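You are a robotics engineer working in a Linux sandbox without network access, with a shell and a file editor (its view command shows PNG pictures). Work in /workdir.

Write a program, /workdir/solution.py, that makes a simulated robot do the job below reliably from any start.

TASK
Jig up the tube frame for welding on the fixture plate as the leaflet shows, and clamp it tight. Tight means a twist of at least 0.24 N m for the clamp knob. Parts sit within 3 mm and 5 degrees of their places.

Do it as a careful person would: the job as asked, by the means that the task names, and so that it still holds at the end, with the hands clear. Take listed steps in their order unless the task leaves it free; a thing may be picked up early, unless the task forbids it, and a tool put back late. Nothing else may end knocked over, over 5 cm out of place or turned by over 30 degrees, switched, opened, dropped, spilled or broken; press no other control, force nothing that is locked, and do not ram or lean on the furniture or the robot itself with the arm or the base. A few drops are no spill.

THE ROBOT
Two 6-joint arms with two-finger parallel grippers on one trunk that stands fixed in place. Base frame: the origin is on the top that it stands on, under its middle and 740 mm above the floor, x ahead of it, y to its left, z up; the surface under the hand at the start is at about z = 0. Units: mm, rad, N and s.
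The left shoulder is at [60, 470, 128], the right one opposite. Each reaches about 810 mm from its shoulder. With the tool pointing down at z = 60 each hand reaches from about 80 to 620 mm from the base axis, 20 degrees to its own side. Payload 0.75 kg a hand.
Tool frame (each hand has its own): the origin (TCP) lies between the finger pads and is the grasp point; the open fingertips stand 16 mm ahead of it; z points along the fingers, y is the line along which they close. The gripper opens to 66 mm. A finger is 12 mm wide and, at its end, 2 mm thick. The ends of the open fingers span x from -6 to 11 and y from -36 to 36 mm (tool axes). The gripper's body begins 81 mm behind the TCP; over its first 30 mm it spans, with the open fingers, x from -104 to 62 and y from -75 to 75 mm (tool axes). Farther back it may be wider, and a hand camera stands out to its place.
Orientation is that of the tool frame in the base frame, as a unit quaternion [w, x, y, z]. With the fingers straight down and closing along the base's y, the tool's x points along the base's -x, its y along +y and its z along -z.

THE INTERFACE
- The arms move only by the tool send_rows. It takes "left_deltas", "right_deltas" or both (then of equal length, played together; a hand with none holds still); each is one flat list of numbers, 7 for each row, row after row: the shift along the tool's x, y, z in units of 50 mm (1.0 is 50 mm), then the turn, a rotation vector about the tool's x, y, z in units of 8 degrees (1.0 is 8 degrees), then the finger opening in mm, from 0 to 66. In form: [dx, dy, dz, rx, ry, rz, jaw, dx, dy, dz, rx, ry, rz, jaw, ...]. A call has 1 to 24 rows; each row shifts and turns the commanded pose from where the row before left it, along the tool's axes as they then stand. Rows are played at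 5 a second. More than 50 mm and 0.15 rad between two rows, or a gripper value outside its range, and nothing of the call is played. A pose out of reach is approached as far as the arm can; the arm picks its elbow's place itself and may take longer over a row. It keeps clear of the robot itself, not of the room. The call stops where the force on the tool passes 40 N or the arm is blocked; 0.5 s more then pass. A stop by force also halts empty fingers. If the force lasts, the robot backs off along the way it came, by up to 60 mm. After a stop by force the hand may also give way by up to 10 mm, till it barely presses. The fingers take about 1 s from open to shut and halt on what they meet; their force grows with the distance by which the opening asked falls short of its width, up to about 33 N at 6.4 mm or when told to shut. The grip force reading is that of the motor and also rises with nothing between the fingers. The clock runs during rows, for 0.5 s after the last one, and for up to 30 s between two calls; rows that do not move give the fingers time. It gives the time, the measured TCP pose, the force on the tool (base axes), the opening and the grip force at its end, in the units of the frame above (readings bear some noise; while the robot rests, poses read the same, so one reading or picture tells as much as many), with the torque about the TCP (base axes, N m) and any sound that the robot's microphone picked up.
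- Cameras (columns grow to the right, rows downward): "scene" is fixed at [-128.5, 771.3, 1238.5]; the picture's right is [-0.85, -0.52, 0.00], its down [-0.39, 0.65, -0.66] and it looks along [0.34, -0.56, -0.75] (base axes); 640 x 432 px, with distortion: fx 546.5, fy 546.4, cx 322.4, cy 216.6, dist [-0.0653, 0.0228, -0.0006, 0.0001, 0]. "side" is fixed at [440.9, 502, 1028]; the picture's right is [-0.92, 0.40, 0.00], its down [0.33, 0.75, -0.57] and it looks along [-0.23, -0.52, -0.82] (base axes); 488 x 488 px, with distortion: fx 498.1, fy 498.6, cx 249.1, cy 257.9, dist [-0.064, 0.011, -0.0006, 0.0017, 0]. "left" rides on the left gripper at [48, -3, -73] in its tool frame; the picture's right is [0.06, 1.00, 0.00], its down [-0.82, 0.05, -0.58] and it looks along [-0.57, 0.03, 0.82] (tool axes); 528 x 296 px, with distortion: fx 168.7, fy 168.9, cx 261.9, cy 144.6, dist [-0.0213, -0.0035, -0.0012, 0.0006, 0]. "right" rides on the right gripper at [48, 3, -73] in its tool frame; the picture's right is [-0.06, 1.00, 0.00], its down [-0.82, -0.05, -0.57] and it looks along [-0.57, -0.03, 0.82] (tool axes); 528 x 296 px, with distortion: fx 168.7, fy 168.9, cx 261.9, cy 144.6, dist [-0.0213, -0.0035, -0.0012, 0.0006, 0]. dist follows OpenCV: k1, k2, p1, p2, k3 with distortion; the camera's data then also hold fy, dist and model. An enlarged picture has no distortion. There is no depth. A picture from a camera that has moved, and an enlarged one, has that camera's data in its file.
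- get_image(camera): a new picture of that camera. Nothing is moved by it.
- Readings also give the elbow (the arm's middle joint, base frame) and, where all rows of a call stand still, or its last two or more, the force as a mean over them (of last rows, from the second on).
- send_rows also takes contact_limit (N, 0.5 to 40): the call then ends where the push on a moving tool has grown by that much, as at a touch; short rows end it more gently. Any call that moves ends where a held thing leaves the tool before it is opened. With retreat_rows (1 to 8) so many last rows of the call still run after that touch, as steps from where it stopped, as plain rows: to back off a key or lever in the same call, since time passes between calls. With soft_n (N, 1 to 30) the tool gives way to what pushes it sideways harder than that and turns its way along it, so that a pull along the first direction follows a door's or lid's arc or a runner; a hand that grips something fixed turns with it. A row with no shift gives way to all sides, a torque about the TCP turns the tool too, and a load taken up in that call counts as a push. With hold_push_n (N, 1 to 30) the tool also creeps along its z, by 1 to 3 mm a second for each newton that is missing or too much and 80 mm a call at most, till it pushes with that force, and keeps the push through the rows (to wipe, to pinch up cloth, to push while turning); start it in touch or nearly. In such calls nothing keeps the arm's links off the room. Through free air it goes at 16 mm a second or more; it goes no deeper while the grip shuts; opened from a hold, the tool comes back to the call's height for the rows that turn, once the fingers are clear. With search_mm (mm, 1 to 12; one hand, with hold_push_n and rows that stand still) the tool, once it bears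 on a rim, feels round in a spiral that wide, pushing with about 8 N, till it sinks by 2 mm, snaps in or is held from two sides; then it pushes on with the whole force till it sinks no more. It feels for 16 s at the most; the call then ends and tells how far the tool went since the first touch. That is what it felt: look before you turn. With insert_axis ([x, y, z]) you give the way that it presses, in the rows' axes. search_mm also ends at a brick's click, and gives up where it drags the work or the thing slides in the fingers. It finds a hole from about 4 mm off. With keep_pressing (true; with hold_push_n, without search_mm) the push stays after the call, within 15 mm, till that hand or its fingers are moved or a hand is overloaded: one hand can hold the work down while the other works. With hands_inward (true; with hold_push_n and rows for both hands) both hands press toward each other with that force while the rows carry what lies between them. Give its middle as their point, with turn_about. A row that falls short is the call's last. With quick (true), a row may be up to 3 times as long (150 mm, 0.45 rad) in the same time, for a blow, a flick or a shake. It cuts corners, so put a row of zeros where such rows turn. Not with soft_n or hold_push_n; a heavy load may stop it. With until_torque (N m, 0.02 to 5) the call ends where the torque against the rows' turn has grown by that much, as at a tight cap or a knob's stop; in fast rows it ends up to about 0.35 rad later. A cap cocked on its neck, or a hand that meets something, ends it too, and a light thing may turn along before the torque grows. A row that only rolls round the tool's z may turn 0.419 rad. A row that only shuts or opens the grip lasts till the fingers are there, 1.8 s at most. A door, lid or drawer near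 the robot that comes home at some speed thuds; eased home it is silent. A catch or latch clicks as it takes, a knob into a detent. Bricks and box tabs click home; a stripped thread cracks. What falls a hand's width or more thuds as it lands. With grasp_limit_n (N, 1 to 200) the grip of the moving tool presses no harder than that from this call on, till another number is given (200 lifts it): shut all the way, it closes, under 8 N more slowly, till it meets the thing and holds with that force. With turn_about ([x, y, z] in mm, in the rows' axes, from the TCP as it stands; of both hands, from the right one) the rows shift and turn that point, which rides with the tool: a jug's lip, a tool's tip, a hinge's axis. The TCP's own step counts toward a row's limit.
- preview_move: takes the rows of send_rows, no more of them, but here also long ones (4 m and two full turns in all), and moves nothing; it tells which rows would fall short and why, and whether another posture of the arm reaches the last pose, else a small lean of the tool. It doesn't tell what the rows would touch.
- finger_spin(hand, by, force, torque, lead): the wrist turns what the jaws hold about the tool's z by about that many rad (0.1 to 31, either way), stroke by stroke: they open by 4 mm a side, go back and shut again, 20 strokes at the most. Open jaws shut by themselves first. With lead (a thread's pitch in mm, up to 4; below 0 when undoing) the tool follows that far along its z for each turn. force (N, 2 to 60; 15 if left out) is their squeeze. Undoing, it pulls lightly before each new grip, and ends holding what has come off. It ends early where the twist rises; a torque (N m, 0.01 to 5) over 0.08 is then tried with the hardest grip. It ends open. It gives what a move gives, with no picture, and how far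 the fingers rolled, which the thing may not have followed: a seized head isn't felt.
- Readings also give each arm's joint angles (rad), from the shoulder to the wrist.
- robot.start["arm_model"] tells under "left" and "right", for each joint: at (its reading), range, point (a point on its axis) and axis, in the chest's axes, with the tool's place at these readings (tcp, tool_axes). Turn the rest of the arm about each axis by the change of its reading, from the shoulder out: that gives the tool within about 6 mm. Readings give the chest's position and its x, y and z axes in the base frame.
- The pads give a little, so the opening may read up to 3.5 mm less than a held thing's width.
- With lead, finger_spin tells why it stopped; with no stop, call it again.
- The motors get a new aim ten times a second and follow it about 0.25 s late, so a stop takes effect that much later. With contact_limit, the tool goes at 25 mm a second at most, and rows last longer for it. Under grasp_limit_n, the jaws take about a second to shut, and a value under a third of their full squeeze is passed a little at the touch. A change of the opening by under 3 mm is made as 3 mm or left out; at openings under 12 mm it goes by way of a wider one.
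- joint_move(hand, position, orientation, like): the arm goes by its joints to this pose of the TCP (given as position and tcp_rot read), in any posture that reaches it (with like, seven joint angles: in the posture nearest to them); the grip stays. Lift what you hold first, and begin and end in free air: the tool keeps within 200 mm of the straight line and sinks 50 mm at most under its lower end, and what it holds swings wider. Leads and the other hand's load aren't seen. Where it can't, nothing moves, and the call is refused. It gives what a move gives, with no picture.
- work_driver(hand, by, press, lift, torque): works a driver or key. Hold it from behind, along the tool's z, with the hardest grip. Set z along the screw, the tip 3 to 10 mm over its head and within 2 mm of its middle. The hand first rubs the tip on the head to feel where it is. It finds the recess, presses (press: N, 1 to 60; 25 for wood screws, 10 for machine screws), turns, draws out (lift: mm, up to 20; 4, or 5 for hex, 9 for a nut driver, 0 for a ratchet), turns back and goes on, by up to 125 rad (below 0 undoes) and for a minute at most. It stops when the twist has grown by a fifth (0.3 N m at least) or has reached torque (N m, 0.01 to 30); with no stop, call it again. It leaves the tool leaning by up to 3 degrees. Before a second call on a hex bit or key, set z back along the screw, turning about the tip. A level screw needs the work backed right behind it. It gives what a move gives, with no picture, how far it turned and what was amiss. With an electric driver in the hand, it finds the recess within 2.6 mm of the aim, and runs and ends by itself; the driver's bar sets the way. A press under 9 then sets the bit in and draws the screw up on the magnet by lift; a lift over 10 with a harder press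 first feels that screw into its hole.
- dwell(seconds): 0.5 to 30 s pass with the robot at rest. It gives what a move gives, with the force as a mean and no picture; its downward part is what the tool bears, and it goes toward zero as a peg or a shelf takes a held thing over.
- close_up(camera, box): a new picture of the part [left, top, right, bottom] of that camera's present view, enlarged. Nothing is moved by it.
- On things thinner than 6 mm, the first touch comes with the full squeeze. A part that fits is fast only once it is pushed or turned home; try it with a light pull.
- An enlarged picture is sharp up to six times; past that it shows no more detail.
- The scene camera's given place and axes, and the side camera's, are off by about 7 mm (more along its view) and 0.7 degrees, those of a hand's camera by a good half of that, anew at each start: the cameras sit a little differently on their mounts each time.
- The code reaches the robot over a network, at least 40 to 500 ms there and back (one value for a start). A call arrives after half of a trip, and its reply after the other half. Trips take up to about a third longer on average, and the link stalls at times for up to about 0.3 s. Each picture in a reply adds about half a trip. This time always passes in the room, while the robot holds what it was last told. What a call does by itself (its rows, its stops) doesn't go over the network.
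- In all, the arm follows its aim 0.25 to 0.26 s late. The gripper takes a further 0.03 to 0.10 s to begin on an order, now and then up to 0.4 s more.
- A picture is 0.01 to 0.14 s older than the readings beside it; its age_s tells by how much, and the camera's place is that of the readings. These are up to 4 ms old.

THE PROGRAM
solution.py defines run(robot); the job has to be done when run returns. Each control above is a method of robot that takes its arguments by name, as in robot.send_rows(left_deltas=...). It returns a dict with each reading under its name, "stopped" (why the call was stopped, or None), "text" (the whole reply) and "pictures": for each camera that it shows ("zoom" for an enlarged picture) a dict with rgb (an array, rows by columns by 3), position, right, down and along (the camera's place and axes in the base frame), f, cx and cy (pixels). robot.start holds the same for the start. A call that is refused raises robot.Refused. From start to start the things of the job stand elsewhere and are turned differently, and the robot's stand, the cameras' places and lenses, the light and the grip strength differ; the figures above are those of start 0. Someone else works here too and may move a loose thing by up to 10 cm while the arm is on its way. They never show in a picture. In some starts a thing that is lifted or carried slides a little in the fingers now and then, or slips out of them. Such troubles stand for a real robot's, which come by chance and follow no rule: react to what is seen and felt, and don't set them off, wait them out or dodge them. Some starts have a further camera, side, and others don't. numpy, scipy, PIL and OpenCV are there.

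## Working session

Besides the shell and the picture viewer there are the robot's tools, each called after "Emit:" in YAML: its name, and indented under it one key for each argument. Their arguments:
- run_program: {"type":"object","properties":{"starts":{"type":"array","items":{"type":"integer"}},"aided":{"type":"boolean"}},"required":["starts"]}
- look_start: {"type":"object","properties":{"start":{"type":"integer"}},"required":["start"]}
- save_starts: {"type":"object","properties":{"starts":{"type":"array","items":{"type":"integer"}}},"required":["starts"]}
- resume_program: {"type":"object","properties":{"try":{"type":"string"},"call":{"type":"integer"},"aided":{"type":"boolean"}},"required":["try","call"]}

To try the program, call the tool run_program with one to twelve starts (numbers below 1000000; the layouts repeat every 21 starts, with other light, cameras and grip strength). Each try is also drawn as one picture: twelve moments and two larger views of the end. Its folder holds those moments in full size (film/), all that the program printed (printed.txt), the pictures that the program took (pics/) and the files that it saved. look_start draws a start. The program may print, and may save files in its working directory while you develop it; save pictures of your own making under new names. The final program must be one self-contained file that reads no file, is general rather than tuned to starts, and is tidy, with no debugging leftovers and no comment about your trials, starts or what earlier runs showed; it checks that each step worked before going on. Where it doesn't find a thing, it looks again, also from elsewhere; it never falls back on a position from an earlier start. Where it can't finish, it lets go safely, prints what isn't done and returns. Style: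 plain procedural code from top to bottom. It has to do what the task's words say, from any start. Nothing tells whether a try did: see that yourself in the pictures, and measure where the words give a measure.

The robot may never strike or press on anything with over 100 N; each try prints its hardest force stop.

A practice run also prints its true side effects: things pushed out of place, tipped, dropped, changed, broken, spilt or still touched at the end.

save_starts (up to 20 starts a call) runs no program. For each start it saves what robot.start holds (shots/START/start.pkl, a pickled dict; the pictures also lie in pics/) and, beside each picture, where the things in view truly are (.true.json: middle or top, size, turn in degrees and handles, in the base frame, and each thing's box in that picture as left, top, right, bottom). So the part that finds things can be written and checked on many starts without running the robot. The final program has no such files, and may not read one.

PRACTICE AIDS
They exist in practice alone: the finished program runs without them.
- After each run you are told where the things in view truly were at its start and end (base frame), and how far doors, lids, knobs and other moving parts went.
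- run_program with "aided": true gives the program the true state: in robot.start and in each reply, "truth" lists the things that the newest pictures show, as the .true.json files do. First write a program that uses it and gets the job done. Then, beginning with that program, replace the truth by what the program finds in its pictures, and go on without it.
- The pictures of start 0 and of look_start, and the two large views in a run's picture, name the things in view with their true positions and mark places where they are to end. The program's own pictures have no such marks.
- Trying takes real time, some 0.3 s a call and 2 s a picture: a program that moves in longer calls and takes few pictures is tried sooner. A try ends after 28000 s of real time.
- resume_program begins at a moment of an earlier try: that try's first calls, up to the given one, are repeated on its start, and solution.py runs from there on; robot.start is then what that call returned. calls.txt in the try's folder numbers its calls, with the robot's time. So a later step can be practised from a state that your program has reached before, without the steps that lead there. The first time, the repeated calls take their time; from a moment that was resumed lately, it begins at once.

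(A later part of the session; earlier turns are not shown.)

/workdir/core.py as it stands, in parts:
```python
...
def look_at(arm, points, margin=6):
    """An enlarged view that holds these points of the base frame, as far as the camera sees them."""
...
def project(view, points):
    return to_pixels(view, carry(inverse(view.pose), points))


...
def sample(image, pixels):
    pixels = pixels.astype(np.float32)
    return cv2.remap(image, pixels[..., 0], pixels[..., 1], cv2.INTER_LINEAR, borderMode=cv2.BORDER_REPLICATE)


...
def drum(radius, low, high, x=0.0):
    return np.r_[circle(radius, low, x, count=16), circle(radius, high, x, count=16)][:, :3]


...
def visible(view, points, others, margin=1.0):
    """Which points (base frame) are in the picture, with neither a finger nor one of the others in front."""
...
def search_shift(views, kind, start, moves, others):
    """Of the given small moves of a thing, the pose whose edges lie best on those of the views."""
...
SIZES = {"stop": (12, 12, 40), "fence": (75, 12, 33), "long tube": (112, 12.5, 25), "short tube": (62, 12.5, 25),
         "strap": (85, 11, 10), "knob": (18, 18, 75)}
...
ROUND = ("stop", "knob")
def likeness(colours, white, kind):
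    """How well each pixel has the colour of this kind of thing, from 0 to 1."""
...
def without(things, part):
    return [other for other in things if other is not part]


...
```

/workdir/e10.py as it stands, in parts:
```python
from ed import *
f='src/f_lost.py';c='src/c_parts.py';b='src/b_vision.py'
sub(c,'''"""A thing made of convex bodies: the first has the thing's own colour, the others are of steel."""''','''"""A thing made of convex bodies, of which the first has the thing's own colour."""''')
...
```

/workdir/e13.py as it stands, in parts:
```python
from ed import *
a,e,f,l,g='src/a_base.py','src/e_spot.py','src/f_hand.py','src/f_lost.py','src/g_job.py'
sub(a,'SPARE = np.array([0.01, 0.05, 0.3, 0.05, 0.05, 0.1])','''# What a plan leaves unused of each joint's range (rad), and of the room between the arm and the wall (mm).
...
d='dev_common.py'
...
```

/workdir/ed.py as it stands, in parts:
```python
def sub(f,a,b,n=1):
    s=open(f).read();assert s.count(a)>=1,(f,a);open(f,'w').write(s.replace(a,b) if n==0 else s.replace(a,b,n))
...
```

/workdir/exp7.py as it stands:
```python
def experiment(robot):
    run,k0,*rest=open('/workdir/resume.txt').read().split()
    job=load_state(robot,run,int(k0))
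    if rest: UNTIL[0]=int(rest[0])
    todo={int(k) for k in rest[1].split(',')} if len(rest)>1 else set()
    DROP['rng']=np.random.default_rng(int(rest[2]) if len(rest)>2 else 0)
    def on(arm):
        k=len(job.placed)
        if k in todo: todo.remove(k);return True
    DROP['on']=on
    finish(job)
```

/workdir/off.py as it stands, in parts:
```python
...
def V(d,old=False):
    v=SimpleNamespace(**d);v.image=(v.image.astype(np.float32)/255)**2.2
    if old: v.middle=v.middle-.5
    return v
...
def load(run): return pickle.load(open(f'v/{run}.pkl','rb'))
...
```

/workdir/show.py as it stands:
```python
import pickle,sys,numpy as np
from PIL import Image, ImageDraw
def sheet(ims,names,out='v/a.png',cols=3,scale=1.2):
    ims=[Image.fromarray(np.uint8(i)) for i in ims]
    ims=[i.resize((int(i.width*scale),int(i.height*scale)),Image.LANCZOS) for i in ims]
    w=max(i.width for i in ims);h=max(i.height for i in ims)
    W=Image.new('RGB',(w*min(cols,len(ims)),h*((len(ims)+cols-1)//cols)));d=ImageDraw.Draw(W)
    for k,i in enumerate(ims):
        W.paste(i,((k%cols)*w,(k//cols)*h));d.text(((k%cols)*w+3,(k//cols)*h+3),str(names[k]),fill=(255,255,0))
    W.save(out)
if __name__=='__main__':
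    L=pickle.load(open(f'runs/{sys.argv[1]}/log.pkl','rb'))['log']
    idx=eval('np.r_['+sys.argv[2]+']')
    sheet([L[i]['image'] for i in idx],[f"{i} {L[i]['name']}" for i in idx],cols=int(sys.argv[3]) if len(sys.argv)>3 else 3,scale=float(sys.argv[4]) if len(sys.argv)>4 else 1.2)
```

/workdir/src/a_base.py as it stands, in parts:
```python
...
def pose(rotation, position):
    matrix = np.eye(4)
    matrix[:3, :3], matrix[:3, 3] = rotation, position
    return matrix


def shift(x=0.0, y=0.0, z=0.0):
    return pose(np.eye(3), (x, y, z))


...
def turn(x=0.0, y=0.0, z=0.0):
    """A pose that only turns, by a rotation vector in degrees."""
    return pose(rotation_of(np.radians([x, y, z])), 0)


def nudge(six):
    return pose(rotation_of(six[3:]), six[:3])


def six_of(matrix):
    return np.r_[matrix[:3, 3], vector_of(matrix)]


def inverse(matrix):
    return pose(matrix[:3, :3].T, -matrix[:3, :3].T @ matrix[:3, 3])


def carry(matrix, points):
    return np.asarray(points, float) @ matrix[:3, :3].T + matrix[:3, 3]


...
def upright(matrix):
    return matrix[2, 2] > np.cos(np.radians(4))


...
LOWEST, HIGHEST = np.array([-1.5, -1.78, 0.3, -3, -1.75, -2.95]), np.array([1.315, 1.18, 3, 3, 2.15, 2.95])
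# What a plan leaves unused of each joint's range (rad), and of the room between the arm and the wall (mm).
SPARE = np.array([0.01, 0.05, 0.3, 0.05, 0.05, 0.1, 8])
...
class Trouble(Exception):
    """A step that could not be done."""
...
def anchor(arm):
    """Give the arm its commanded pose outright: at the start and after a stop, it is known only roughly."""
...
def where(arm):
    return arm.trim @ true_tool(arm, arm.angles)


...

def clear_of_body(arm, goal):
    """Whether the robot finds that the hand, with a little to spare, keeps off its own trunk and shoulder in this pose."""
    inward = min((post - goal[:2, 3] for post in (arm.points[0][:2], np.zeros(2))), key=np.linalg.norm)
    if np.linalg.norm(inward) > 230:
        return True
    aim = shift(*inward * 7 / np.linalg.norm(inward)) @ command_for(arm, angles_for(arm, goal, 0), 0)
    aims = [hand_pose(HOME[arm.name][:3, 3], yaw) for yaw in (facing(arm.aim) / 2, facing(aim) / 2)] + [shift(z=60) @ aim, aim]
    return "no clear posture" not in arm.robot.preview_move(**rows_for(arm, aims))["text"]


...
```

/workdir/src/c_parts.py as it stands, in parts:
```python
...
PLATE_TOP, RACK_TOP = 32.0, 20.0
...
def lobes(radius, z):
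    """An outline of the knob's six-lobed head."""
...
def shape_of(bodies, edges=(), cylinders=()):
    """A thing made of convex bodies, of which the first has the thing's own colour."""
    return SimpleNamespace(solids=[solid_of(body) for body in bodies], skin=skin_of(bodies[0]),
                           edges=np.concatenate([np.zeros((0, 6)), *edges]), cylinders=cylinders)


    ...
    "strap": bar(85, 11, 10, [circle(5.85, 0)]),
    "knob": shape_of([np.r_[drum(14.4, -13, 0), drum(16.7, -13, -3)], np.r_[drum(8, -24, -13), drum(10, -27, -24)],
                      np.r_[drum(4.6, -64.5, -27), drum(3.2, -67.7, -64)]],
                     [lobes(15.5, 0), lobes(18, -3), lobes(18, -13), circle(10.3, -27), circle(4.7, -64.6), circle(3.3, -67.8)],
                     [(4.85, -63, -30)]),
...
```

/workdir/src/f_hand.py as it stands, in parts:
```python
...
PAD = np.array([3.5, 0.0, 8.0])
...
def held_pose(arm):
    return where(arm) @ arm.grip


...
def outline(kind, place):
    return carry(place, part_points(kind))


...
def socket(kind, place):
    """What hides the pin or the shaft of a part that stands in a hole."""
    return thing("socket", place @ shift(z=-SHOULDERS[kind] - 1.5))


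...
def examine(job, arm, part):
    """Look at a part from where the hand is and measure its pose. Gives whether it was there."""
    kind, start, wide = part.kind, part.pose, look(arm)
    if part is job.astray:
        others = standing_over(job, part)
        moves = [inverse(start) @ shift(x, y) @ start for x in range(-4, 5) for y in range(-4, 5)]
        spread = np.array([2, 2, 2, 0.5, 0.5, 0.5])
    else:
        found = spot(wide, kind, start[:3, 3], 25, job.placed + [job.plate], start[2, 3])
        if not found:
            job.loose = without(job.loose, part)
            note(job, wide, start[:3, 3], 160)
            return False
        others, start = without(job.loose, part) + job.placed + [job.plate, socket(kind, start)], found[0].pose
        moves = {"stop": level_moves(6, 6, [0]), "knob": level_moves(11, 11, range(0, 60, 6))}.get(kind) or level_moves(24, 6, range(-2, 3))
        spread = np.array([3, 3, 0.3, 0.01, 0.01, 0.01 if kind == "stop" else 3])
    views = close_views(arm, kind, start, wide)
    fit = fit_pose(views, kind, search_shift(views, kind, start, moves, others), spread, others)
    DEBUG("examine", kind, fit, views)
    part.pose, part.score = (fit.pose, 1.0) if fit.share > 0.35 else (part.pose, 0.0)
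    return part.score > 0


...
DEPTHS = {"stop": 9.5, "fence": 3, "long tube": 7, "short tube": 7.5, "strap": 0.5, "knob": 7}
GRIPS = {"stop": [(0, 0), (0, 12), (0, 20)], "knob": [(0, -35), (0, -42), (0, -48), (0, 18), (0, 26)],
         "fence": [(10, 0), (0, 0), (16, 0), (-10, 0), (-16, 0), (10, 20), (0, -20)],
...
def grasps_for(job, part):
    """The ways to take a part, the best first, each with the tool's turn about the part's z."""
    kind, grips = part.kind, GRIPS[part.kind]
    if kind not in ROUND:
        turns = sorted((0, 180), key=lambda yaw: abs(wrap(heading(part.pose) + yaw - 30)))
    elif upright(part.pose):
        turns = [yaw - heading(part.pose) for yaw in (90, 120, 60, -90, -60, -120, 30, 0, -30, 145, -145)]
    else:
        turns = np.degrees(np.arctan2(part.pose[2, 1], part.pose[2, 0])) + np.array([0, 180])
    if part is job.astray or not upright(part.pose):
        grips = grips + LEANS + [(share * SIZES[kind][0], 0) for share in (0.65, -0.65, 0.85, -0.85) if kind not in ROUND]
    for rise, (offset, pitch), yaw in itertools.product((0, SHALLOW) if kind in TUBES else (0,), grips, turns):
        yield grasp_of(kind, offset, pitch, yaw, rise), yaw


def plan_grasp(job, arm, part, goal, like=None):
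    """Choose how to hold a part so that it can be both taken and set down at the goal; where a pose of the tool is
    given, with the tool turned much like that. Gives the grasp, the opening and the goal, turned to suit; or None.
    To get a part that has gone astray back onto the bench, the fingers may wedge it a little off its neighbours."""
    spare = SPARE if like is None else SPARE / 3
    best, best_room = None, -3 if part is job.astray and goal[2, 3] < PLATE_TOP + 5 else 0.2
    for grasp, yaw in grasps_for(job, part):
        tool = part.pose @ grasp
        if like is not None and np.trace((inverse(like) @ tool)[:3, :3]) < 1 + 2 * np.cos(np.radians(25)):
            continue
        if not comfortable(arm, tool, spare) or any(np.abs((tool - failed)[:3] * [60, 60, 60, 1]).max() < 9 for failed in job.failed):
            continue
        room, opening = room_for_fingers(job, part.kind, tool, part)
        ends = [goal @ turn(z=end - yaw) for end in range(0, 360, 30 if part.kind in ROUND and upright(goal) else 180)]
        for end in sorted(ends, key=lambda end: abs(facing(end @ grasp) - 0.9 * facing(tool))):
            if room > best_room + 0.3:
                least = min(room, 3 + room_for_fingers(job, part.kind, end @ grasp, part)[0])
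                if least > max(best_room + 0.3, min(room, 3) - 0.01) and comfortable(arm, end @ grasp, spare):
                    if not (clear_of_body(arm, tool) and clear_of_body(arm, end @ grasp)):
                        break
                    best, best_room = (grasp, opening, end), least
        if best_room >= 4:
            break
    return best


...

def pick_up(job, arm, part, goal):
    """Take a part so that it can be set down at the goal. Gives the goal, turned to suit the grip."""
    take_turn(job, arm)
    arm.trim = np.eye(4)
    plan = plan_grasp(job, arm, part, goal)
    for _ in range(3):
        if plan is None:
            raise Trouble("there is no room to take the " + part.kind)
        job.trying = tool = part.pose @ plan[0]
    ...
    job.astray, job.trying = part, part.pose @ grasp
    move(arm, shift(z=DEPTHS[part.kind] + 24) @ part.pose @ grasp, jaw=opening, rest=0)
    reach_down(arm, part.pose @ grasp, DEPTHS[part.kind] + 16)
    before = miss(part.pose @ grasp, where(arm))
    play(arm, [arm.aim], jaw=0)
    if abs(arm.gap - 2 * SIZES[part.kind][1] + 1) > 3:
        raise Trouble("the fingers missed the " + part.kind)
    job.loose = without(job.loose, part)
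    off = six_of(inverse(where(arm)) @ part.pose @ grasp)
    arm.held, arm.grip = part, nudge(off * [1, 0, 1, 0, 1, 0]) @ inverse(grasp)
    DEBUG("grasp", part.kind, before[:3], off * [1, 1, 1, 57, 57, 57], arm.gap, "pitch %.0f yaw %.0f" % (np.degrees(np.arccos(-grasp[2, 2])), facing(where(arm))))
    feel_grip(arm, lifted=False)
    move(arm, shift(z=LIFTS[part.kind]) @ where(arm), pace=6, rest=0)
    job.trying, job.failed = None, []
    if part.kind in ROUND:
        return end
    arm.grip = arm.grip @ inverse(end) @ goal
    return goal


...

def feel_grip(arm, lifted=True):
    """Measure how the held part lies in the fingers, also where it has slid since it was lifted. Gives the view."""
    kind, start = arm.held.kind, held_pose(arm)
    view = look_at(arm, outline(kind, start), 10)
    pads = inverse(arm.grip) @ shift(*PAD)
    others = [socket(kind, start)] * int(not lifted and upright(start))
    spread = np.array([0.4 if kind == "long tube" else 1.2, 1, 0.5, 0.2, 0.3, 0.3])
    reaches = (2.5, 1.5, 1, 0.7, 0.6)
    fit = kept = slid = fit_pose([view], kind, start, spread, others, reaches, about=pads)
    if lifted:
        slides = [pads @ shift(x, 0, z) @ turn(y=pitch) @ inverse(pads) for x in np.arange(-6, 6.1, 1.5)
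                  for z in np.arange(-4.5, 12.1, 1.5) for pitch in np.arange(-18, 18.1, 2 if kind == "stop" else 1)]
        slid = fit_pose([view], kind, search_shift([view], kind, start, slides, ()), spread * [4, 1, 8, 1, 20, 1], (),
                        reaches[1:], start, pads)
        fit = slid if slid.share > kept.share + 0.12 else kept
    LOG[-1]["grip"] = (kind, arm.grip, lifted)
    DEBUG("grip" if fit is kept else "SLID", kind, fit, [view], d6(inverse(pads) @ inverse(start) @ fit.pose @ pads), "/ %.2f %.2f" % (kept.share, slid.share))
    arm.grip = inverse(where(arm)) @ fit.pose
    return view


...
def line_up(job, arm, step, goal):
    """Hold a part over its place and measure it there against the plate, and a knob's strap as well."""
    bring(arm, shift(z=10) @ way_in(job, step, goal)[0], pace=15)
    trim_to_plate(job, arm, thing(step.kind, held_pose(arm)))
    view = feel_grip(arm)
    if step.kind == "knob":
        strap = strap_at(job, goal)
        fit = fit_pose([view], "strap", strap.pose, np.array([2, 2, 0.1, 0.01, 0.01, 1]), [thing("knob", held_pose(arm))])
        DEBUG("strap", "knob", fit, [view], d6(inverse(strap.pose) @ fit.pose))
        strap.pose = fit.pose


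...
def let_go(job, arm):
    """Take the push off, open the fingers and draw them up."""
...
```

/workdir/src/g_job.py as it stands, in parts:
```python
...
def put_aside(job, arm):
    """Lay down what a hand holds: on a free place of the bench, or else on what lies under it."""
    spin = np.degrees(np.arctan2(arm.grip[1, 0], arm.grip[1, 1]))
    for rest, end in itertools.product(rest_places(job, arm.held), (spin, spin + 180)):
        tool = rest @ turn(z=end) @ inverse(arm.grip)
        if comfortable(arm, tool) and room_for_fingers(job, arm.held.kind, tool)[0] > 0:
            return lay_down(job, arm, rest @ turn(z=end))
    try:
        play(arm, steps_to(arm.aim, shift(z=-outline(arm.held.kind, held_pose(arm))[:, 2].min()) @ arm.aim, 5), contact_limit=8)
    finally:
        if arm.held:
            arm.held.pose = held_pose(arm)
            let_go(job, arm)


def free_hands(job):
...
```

```bash
cd /workdir && cat > e14.py <<'E'
from ed import *
C,H,A,G='src/c_parts.py','src/f_hand.py','src/a_base.py','src/g_job.py'
sub(C,'''    "knob": shape_of([np.r_[drum(14.4, -13, 0), drum(16.7, -13, -3)], np.r_[drum(8, -24, -13), drum(10, -27, -24)],
                      np.r_[drum(4.6, -64.5, -27), drum(3.2, -67.7, -64)]],
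                     [lobes(15.5, 0),''','''    "knob": shape_of([np.r_[drum(13.9, -13, 0), drum(16.7, -13, -3)], np.r_[drum(8, -24, -13), drum(10, -27, -24)],
                      np.r_[drum(4.6, -64.5, -27), drum(3.2, -67.7, -64)]]
                     + [carry(turn(z=yaw), np.r_[drum(7, -13, -3, -12.1), drum(7, -13, -3, 12.1)]) for yaw in (0, 60, 120)],
                     [lobes(15.05, 0),''')
sub(H,'''"knob": [(0, -35), (0, -42), (0, -48), (0, 18), (0, 26)],''','''"knob": [(0, pitch) for pitch in (-35, -42, -48, -25, -15, -7, 18, 26)],''')
sub(H,'''(90, 120, 60, -90, -60, -120, 30, 0, -30, 145, -145)''','''(90, 120, 60, -90, -60, -120, -105, -135, 30, 45, 0, -30, 145, -145)''')
sub(A,'''# What a plan leaves unused of each joint's range (rad), and of the room between the arm and the wall (mm).''','''# What a plan leaves unused of each joint's range (rad), and of the room between the arm and the wall or its own body (mm).''')
sub(A,'''def clear_of_body(arm, goal):
    """Whether the robot finds that the hand, with a little to spare, keeps off its own trunk and shoulder in this pose."""''','''def clear_of_body(arm, goal, spare):
    """Whether the robot finds that the hand keeps off its own trunk and shoulder in this pose."""''')
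sub(A,'inward * 7 /','inward * spare[-1] /')
sub(H,'clear_of_body(arm, tool) and clear_of_body(arm, end @ grasp)','clear_of_body(arm, tool, spare) and clear_of_body(arm, end @ grasp, spare)')
sub(H,'''    job.loose = without(job.loose, part)
    off = six_of(inverse(where(arm)) @ part.pose @ grasp)
    arm.held, arm.grip = part, nudge(off * [1, 0, 1, 0, 1, 0]) @ inverse(grasp)
''','''    off = six_of(inverse(where(arm)) @ part.pose @ grasp)
    arm.grip = nudge(off * [1, 0, 1, 0, 1, 0]) @ inverse(grasp)
    view = look_at(arm, outline(part.kind, held_pose(arm)), 10)
    if part.kind not in ROUND and part.pose[2, 3] < PLATE_TOP + 3 and len(job.failed) < 2 and has_moved(view, part.kind, held_pose(arm)):
        raise Trouble("the %s has been moved" % part.kind)
    job.loose, arm.held = without(job.loose, part), part
''')
sub(H,'feel_grip(arm, lifted=False)','fit_grip(arm, view, lifted=False)')
sub(H,'''def pick_up(job''','''def has_moved(view, kind, place):
    """Whether the colour of a bar shows it shifted along its length from a pose."""
    length = SIZES[kind][0]
    points = carry(place, np.outer(np.arange(-length - 100, length + 100), [1, 0, 0]))
    like = (likeness(sample(view.image, project(view, points)[None])[0], view.white, kind) - 0.5) * visible(view, points, ())
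    covered = np.convolve(like, np.ones(2 * length), "valid")
    return covered.max() > covered[94:107].max() + 2


def pick_up(job''')
sub(H,'''def feel_grip(arm, lifted=True):
    """Measure how the held part lies in the fingers, also where it has slid since it was lifted. Gives the view."""
    kind, start = arm.held.kind, held_pose(arm)
    view = look_at(arm, outline(kind, start), 10)
    pads = inverse(arm.grip) @ shift(*PAD)
    others = [socket(kind, start)] * int(not lifted and upright(start))
''','''def fit_grip(arm, view, lifted=True):
    """Measure how the held part lies in the fingers, also where it has slid since it was lifted."""
    kind, start = arm.held.kind, held_pose(arm)
    others = [socket(kind, start)] * int(not lifted and upright(start))
    if kind == "knob":
        start = search_shift([view], kind, start, [turn(z=spin) for spin in range(-30, 30, 2)], others)
    pads = inverse(start) @ where(arm) @ shift(*PAD)
''')
sub(H,'fit = slid if slid.share > kept.share + 0.12 else kept','fit = slid if slid.share > max(kept.share + 0.12, 0.7) else kept')
sub(H,'''    arm.grip = inverse(where(arm)) @ fit.pose
    return view
''','''    arm.grip = inverse(where(arm)) @ fit.pose
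''')
sub(H,'''    view = feel_grip(arm)
''','''    view = look_at(arm, outline(step.kind, held_pose(arm)), 10)
    fit_grip(arm, view)
''')
sub(G,'''contact_limit=8)
    finally:
        if arm.held:
            arm.held.pose = held_pose(arm)
            let_go(job, arm)
''','''contact_limit=8)
    except Trouble:
        anchor(arm)
    if arm.held:
        arm.held.pose = held_pose(arm)
        let_go(job, arm)
''')
E
python3 e14.py && ./build.sh exp7.py && echo "028_start15 16" > resume.txt; grep -n "spin = " src/g_job.py
```

```text
77:    spin = np.degrees(np.arctan2(arm.grip[1, 0], arm.grip[1, 1]))
```

Emit:
resume_program:
  try: "028_start15"
  call: 569
  aided: true

```text
start 15: the program ran to its end; ended at 1171 s after 92 calls; force stops 0; side effects: none; picture: runs/029_start15/film.png
truly, at the start (base frame, mm): round stop middle [375.0, -418.0, 23.0], turned -94.0 degrees; round stop middle [371.0, -475.0, 23.0], turned -94.0 degrees; round stop middle [366.0, -532.0, 23.0], turned -94.0 degrees; round stop middle [430.0, -422.0, 23.0], turned -94.0 degrees; round stop middle [425.0, -479.0, 23.0], turned -94.0 degrees; round stop middle [421.0, -536.0, 23.0], turned -94.0 degrees; fence bar middle [255.0, -409.0, 20.0], turned -94.0 degrees; fence bar middle [251.0, -466.0, 20.0], turned -94.0 degrees; long tube middle [278.0, -4.0, 13.0], turned 7.0 degrees; long tube middle [280.0, 61.0, 13.0], turned -1.0 degrees; short tube middle [222.0, 121.0, 13.0], turned 1.0 degrees; short tube middle [389.0, 133.0, 13.0], turned 27.0 degrees; short tube middle [169.0, 176.0, 13.0], turned 2.0 degrees; clamp strap middle [475.0, -49.0, 5.0], turned -81.0 degrees; clamp strap middle [495.0, -296.0, 5.0], turned -89.0 degrees; clamp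 knob middle [201.0, -526.0, 41.0], turned -94.0 degrees
truly, at the end (base frame, mm): round stop middle [400.0, -125.0, 35.0], turned -95.0 degrees; round stop middle [250.0, -175.0, 35.0], turned -95.0 degrees; round stop middle [400.0, -275.0, 35.0], turned -95.0 degrees; round stop middle [200.0, -125.0, 35.0], turned -94.0 degrees; round stop middle [350.0, -225.0, 35.0], turned -100.0 degrees; round stop middle [200.0, -275.0, 35.0], turned -94.0 degrees; fence bar middle [300.0, -75.0, 32.0], turned -90.0 degrees; fence bar middle [300.0, -325.0, 32.0], turned -90.0 degrees; long tube middle [376.0, -200.0, 45.0], turned 90.0 degrees; long tube middle [224.0, -201.0, 45.0], turned -90.0 degrees; short tube middle [302.0, -199.0, 45.0], turned 0.0 degrees; short tube middle [301.0, -299.0, 45.0], turned 0.0 degrees; short tube middle [301.0, -99.0, 45.0], turned 0.0 degrees; clamp strap middle [300.0, -125.0, 62.0], turned 180.0 degrees; clamp strap middle [301.0, -275.0, 62.0], turned 180.0 degrees; clamp knob middle [300.0, -275.0, 60.0], turned -95.0 degrees
The frame is jigged up and clamped.
```

```bash
cd /workdir && cut -c1-130 runs/029_start15/notes.txt | head -24; grep -c preview runs/029_start15/calls.txt; python3 - <<'E'
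from off import *
ims=[];names=[]
for r in ['023_start12','023_start13','023_start14','023_start15','023_start16','023_start17','023_start18','023_start19','026_start1','026_start2','026_start3','026_start8']:
    D=pickle.load(open(f'runs/{r}/log.pkl','rb'));d=D['log'][0]
    if d['name']=='leaflet': ims.append(d['image']);names.append(r)
print(ims[0].shape)
sheet(ims,names,cols=4,scale=.7)
E
```

```text
1 STATE 16 call 573
2 examine knob sh0.73 n93 #1
6 grasp knob [0.4 0.6 0.6] [0.1 -0.0 -2.4 -0.2 0.3 0.2] 34.4 pitch 35 yaw -145
6 grip knob sh0.85 n88 #2 [0.0 1.2 -0.1 -0.0 0.2 0.1] / 0.85 0.85
9 bring knob [-1.5 0.3 -1.3 -1.5 0.3 -1.3] 3.0
9 trim plate sh0.80 n8 #3 [0.7 0.1 -0.2 0.0 -0.0 0.0]
9 grip knob sh0.61 n109 #4 [-0.4 -0.5 0.1 -0.2 0.2 0.3] / 0.61 0.66
9 strap knob sh0.93 n109 #4 [0.3 0.2 0.0 -0.0 -0.0 -0.3]
10 bring knob [-1.4 -0.4 -0.8 -1.4 -0.4 -0.8] 3.5
11 bring knob [-1.1 0.4 -4.6 -1.1 0.4 -4.6] -6.2
12 bring knob [-0.4 -0.3 -0.4 -0.4 -0.3 -0.4] 3.8
13 bring knob [0.7 0.0 -0.7 0.7 0.0 -0.7] 3.4
14 bring knob [-0.2 -0.3 0.2 -0.2 -0.3 0.2] 3.4
15 bring knob [-0.3 -0.1 0.1 -0.3 -0.1 0.1] 3.0
16 bring knob [-0.4 0.1 -0.3 -0.4 0.1 -0.3] 3.4
17 bring knob [0.2 -0.1 2.4 0.2 -0.1 2.4] 12.4
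17 seated knob [0.4 -0.1 -0.1 0.0 0.1 -0.2]
21 trim plate sh0.75 n6 #5 [0.5 -0.0 -0.1 0.0 -0.0 0.0]
21 measure knob sh0.77 n95 #6 [0.3 0.3 0.0 -0.7 0.1 -0.8] [-0.2 -74.7 68.0]
25 measure knob sh0.69 n79 #7 [0.0 -0.6 0.6 -0.5 0.2 -0.2] [0.4 -74.8 68.6]
30 measure knob sh0.74 n85 #8 [-0.2 0.0 -1.0 -0.2 -0.4 3.9] [0.2 -74.8 67.5]
35 measure knob sh0.72 n87 #9 [0.3 0.2 -0.9 -0.6 -0.5 45.7] [0.5 -74.6 66.7]
40 measure knob sh0.75 n87 #10 [-0.1 -0.2 -1.4 -0.4 -0.5 29.7] [0.4 -74.8 65.3]
45 measure knob sh0.78 n89 #11 [-0.1 -0.0 -0.9 -0.2 -0.5 15.1] [0.3 -74.8 64.3]
22
(435, 640, 3)
```

View /workdir/v/a.png

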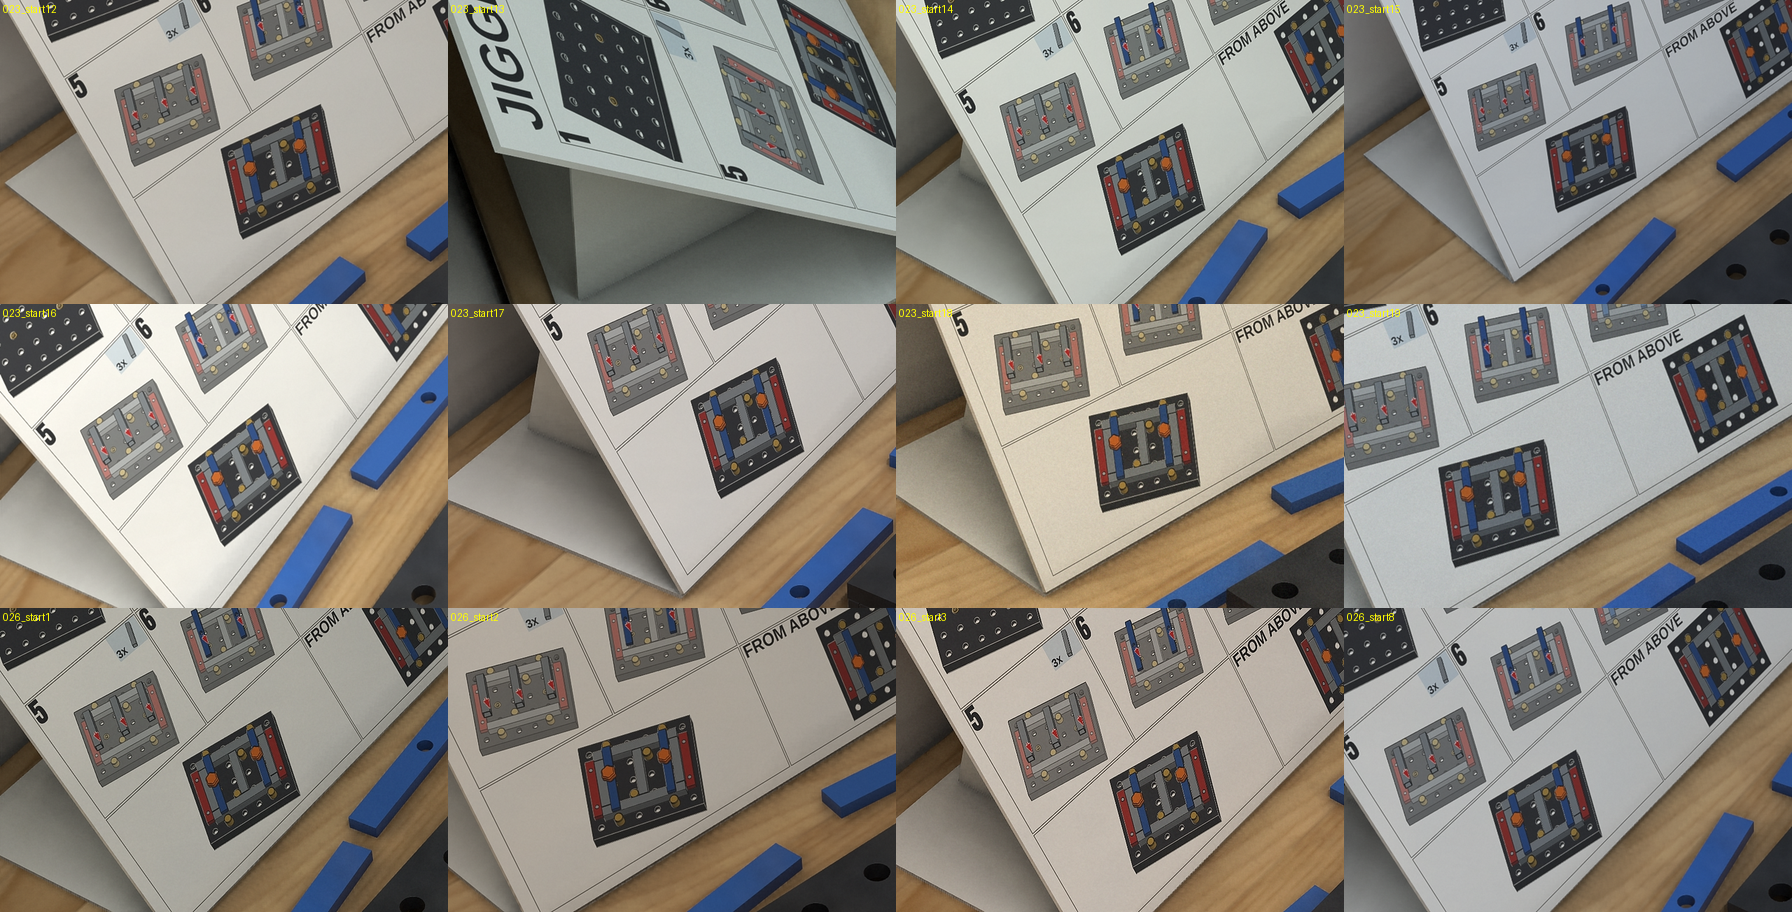

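```bash
cd /workdir && python3 - <<'E'
from off import *
import glob
ims=[];names=[];seen=set()
for r in sorted(glob.glob('runs/02[1-8]_start*')):
    n=int(r.split('start')[1])
    if n in seen: continue
    try: d=pickle.load(open(f'{r}/log.pkl','rb'))['log'][0]
    except Exception: continue
    if d['name']!='leaflet': continue
    seen.add(n);v=V(d);m=(likeness(v.image,np.zeros(3),'knob')>.9)&(v.image[...,0]>1.0*np.percentile(v.image[...,0],20))
    m=ndimage.binary_opening(m,iterations=3);lab,k=ndimage.label(m);sz=ndimage.sum(m,lab,range(1,k+1));c=np.array(ndimage.center_of_mass(m,lab,range(1,k+1)))
    c=c[(sz>60)&(sz<600)];c=c[np.argsort(c[:,1])][:2].mean(0) if len(c) else np.array([250,340])
    ims.append(cv2.resize(cv2.getRectSubPix(d['image'],(200,200),(float(c[1]),float(c[0]))),(360,360),interpolation=cv2.INTER_CUBIC));names.append(str(n))
print(names);sheet(ims,names,cols=5,scale=1)
E
```

```text
['10', '11', '8', '9', '12', '13', '14', '15', '16', '17', '18', '19', '1', '2', '3']
```

View /workdir/v/a.png

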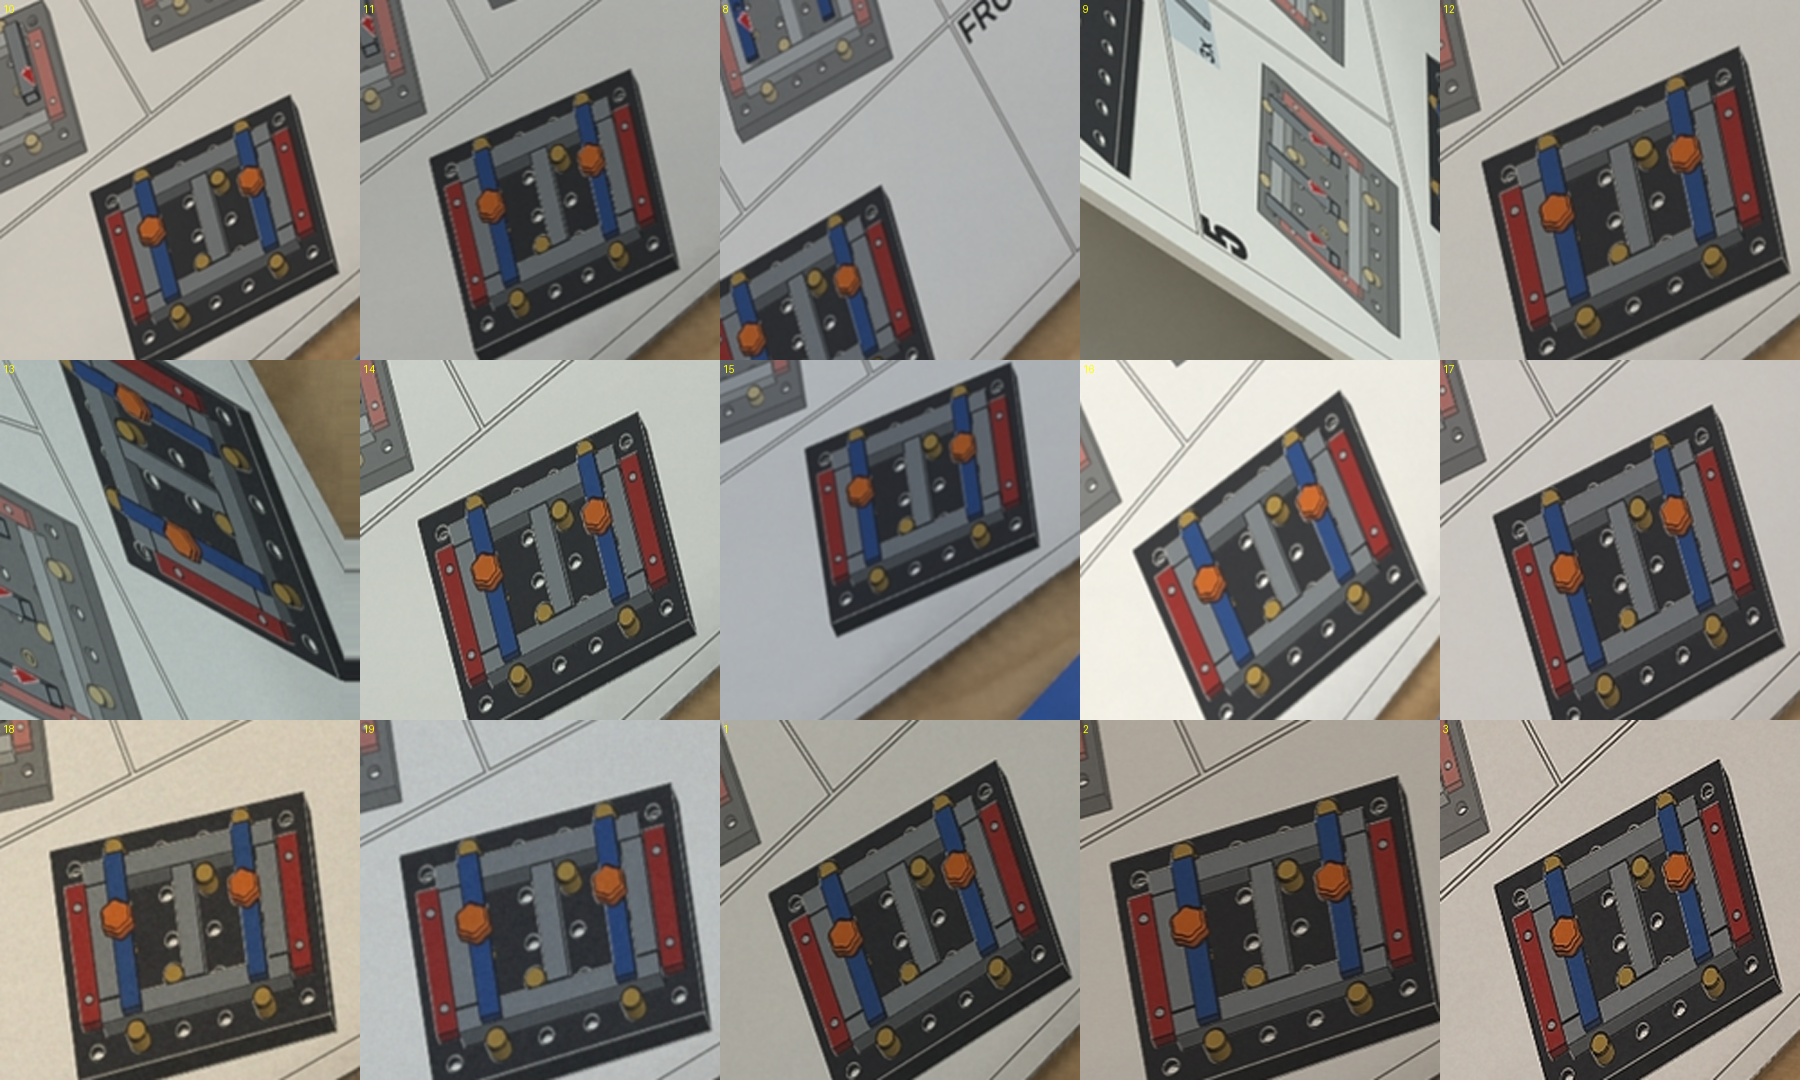

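```bash
cd /workdir; for r in 028_start14 028_start8 028_start3 028_start15; do echo $r $(grep STATE runs/$r/notes.txt | awk '{print $3">"$5}'); done; echo "028_start14 1 6 1,2,3,4,5 1" > resume.txt
```

```text
028_start14 0>48 1>73 2>96 3>120 4>145 5>169 6>193 7>221 8>248 9>279 10>307 11>371 12>418 13>463 50>465 14>500 15>522 16>596
028_start8 0>48 1>73 2>98 3>124 4>149 5>175 6>198 7>226 8>257 9>291 10>323 11>382 12>426 13>470 14>492 50>494 15>531 16>604
028_start3 0>48 1>77 2>105 3>133 4>168 5>192 6>216 7>246 8>272 50>376 51>384 9>444 10>474 11>517 12>560 13>610 14>634 15>657 16>735
028_start15 0>48 1>72 2>98 3>122 4>146 5>169 6>192 7>219 8>246 9>274 10>305 11>350 12>395 13>443 14>466 15>490 16>569 50>654 51>732 52>791
```

Emit:
resume_program:
  try: "028_start14"
  call: 73
  aided: true

```text
start 14: the program ran to its end; ended at 754 s after 378 calls; force stops 0; side effects: none; picture: runs/030_start14/film.png
truly, at the start (base frame, mm): round stop middle [412.0, -417.0, 23.0], turned -89.0 degrees; round stop middle [414.0, -474.0, 23.0], turned -89.0 degrees; round stop middle [415.0, -531.0, 23.0], turned -89.0 degrees; round stop middle [467.0, -416.0, 23.0], turned -89.0 degrees; round stop middle [469.0, -473.0, 23.0], turned -89.0 degrees; round stop middle [470.0, -530.0, 23.0], turned -89.0 degrees; fence bar middle [292.0, -420.0, 20.0], turned -89.0 degrees; fence bar middle [294.0, -477.0, 20.0], turned -89.0 degrees; long tube middle [225.0, -3.0, 13.0], turned -4.0 degrees; long tube middle [287.0, 54.0, 13.0], turned 2.0 degrees; short tube middle [217.0, 120.0, 13.0], turned -1.0 degrees; short tube middle [402.0, 139.0, 13.0], turned -29.0 degrees; short tube middle [224.0, 196.0, 13.0], turned -6.0 degrees; clamp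 strap middle [486.0, -59.0, 5.0], turned -80.0 degrees; clamp strap middle [479.0, -258.0, 5.0], turned -101.0 degrees; clamp knob middle [250.0, -541.0, 41.0], turned -89.0 degrees
truly, at the end (base frame, mm): round stop middle [400.0, -125.0, 35.0], turned -89.0 degrees; round stop middle [350.0, -225.0, 35.0], turned -74.0 degrees; round stop middle [400.0, -222.0, 49.0], turned 90.0 degrees; round stop middle [200.0, -125.0, 35.0], turned -88.0 degrees; round stop middle [250.0, -175.0, 35.0], turned -99.0 degrees; round stop middle [400.0, -275.0, 35.0], turned -89.0 degrees; fence bar middle [292.0, -420.0, 20.0], turned -89.0 degrees; fence bar middle [293.0, -477.0, 20.0], turned -89.0 degrees; long tube middle [225.0, -3.0, 13.0], turned -4.0 degrees; long tube middle [287.0, 54.0, 13.0], turned 2.0 degrees; short tube middle [217.0, 120.0, 13.0], turned -1.0 degrees; short tube middle [402.0, 139.0, 13.0], turned -29.0 degrees; short tube middle [224.0, 196.0, 13.0], turned -6.0 degrees; clamp strap middle [486.0, -59.0, 5.0], turned -80.0 degrees; clamp strap middle [479.0, -258.0, 5.0], turned -101.0 degrees; clamp knob middle [250.0, -541.0, 41.0], turned -89.0 degrees
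Mishap: the stop slipped out of the fingers.
Mishap: the stop slipped out of the fingers.
Mishap: the right arm fell short of a pose.
Mishap: the right arm fell short of a pose.
Mishap: the stop slipped out of the fingers.
Mishap: the right arm fell short of a pose.
Mishap: there is no way to take the stop.
Mishap: the right arm fell short of a pose.
Mishap: the stop slipped out of the fingers.
Mishap: the stop is not where it was.
Mishap: no stop was found.
Mishap: there is no way to take the stop.
Not done: place a stop, place a fence, place a fence, place a long tube, place a long tube, place a short tube, place a short tube, place a short tube, place a strap, place a strap, place a knob, place a knob.
```

```bash
cd /workdir && grep -v -E "bring|trim|STATE 5|STATE 6" runs/030_start14/notes.txt | cut -c1-150; grep -B1 -A1 "out of reach" runs/030_start14/calls.txt | cut -c1-400 | head -20
```

```text
1 STATE 1 call 77
2 examine stop sh0.92 n94 #1
6 grasp stop [0.7 -0.3 0.6] [0.3 -0.8 -1.7 0.1 0.0 -0.0] 22.8 pitch 0 yaw 90
6 grip stop sh0.88 n61 #2 [-0.2 1.2 0.1 0.0 0.0 0.0] / 0.88 0.88
7 DROPPED stop [304.3 -243.5 113.1]
7 TROUBLE right the stop slipped out of the fingers [304.1 -238.7 110.0] 0.0 rows 2 [6.9 6.1 -0.5] [-2.1 1.3 0.5] time: 134.7 left_position: [300.4, 4
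7 FAIL stop the stop slipped out of the fingers call 88
12 pin stop sh0.86 n279 #7 [366.4 -303.7 55.9] [-0.6 0.1 57.0] -100.0
13 examine stop sh0.91 n92 #9
17 grasp stop [-0.4 1.0 -0.1] [-1.1 0.2 -0.8 0.0 -0.3 0.2] 22.8 pitch 0 yaw 90
17 grip stop sh0.98 n65 #10 [0.1 1.2 -0.0 0.0 0.0 -0.0] / 0.98 0.98
20 grip stop sh1.00 n70 #12 [-0.3 0.3 -0.1 0.0 0.0 0.0] / 1.00 1.00
24 seated stop [-0.3 -0.0 -0.1 -0.1 -0.3 -0.0]
28 measure stop sh0.97 n99 #14 [-0.2 -0.1 -0.1 -0.1 0.0 2.0] [-100.1 75.2 19.9]
28 STATE 2 call 124
29 examine stop sh0.90 n92 #16
33 grasp stop [-0.4 0.1 -0.0] [0.3 0.1 -0.8 0.2 0.1 -0.3] 22.8 pitch 0 yaw 90
33 grip stop sh0.86 n59 #17 [-0.1 1.2 0.3 0.0 0.1 0.0] / 0.86 0.86
34 DROPPED stop [313.4 -266.5 111.8]
34 TROUBLE right the stop slipped out of the fingers [313.7 -262.0 109.2] 0.0 rows 2 [7.0 4.4 0.6] [-0.8 2.1 0.1] time: 202.7 left_position: [300.3, 4
34 FAIL stop the stop slipped out of the fingers call 135
43 pin stop sh0.77 n292 #26 [397.5 -240.0 43.9] [-57.0 0.0 -0.0] -141.6
44 examine stop sh0.77 n101 #28
48 grasp stop [-0.4 -0.1 0.4] [1.1 0.2 -1.1 -0.0 0.1 0.1] 22.8 pitch 48 yaw 69
48 grip stop sh0.81 n76 #29 [0.0 0.6 0.2 0.0 -0.1 -0.1] / 0.81 0.81
50 TROUBLE right the right arm fell short of a pose [248.2 -177.4 99.8] 22.8 rows 5 [1.3 0.6 0.0] [0.4 1.1 1.3] time: 259.7 left_position: [300.3, 442
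52 grip stop sh0.82 n77 #31 [-0.0 -0.1 -0.5 0.0 -0.1 -0.1] / 0.82 0.88
60 seated stop [1.2 -0.3 -0.1 0.2 -0.2 -0.2]
63 TROUBLE right the right arm fell short of a pose [248.4 -170.1 101.0] 43.8 rows 5 [0.2 0.2 1.6] [0.2 0.0 0.9] time: 284.8 left_position: [300.3, 44
63 FAIL stop the right arm fell short of a pose call 186
63 TROUBLE right the right arm fell short of a pose [248.5 -168.2 104.1] 43.8 rows 6 [1.4 0.0 0.5] [0.0 0.1 -0.2] time: 287.1 left_position: [300.3, 4
63 FAIL stop the right arm fell short of a pose call 190
68 pin stop sh0.72 n232 #37 [247.2 -175.2 41.9] [0.1 -0.3 57.0] 140.1
68 STATE 3 call 203
69 examine stop sh0.94 n96 #39
74 grasp stop [-1.0 -0.6 -0.6] [0.8 0.7 -0.5 -0.2 -0.2 -0.1] 22.8 pitch 0 yaw 90
74 grip stop sh0.89 n63 #40 [-0.1 1.1 0.1 -0.0 0.0 0.0] / 0.89 0.89
75 DROPPED stop [342.4 -227.0 103.3]
75 TROUBLE right the stop slipped out of the fingers [342.7 -221.2 101.7] 0.0 rows 2 [-6.1 -5.8 -2.6] [2.2 -1.3 0.1] time: 327.1 left_position: [300.2
75 FAIL stop the stop slipped out of the fingers call 215
80 pin stop sh0.85 n312 #45 [344.7 -328.1 42.7] [-56.3 1.2 8.7] -147.7
81 examine stop sh0.89 n99 #47
81 TROUBLE right the right arm fell short of a pose [331.9 -333.7 93.0] 43.8 rows 2 [0.6 3.1 3.7] [-1.3 1.4 -1.4] time: 353.8 left_position: [300.2, 4
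81 FAIL stop the right arm fell short of a pose call 233
86 pin stop sh0.82 n298 #52 [344.8 -328.2 42.9] [-56.4 -0.4 8.2] -157.8
87 FAIL stop there is no way to take the stop call 247
91 pin stop sh0.82 n298 #57 [344.7 -328.1 42.8] [-56.4 -0.3 8.3] -157.8
92 examine stop sh0.95 n104 #59
92 TROUBLE right the right arm fell short of a pose [333.5 -333.7 97.2] 37.8 rows 2 [-0.3 0.4 1.2] [0.9 -1.3 1.2] time: 412.8 left_position: [300.2, 4
92 FAIL stop the right arm fell short of a pose call 263
97 pin stop sh0.83 n299 #64 [344.7 -328.3 42.8] [-56.4 -0.4 8.5] -157.7
98 examine stop sh0.91 n100 #66
102 grasp stop [-0.4 0.0 -0.6] [0.7 -0.6 -0.2 0.7 -0.2 -0.1] 22.8 pitch 42 yaw 25
102 grip stop sh1.00 n73 #67 [-0.2 -0.2 -0.4 0.0 -0.0 0.0] / 1.00 1.00
105 SLID stop sh0.99 n72 #69 [-0.6 0.0 2.0 0.0 -0.1 0.0] / 0.80 0.99
109 seated stop [0.6 -0.1 -0.2 -0.1 -0.1 0.0]
113 measure stop sh0.93 n92 #71 [0.4 0.2 -0.0 -0.1 -0.1 2.0] [49.8 -25.4 20.0]
113 STATE 4 call 299
114 examine stop sh0.87 n86 #73
118 grasp stop [-0.2 -0.1 0.3] [0.6 -0.1 -0.8 -0.1 -0.1 -0.1] 22.8 pitch 12 yaw 90
118 grip stop sh0.96 n82 #74 [-0.2 1.1 0.1 0.0 0.1 0.0] / 0.96 0.96
119 DROPPED stop [397.6 -273.4 97.7]
119 TROUBLE right the stop slipped out of the fingers [398.7 -269.0 94.6] 0.0 rows 2 [-2.1 -1.3 0.7] [1.3 -1.9 0.2] time: 482.5 left_position: [300.2,
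119 FAIL stop the stop slipped out of the fingers call 310
129 pin stop sh0.41 n135 #84 [397.9 -223.4 34.2] [-29.2 -0.3 48.9] 139.9
131 examine stop sh0.23 n28 #86
131 FAIL stop the stop is not where it was call 337
166 FAIL stop no stop was found call 407
173 examine stop sh0.94 n93 #126
178 grasp stop [-0.4 0.0 0.1] [0.2 -0.0 -1.1 0.1 0.0 0.2] 22.8 pitch 12 yaw 90
178 grip stop sh0.98 n81 #127 [0.1 0.9 0.4 0.0 0.0 0.0] / 0.98 0.98
181 grip stop sh0.95 n79 #129 [-0.2 0.2 0.2 0.0 0.0 0.0] / 0.95 0.94
187 seated stop [-0.5 -0.3 -0.4 0.0 -0.2 0.0]
191 measure stop sh0.95 n94 #131 [-0.1 -0.3 -0.4 0.1 -0.0 2.0] [99.9 -75.3 19.6]
192 FAIL stop there is no way to take the stop call 448
```

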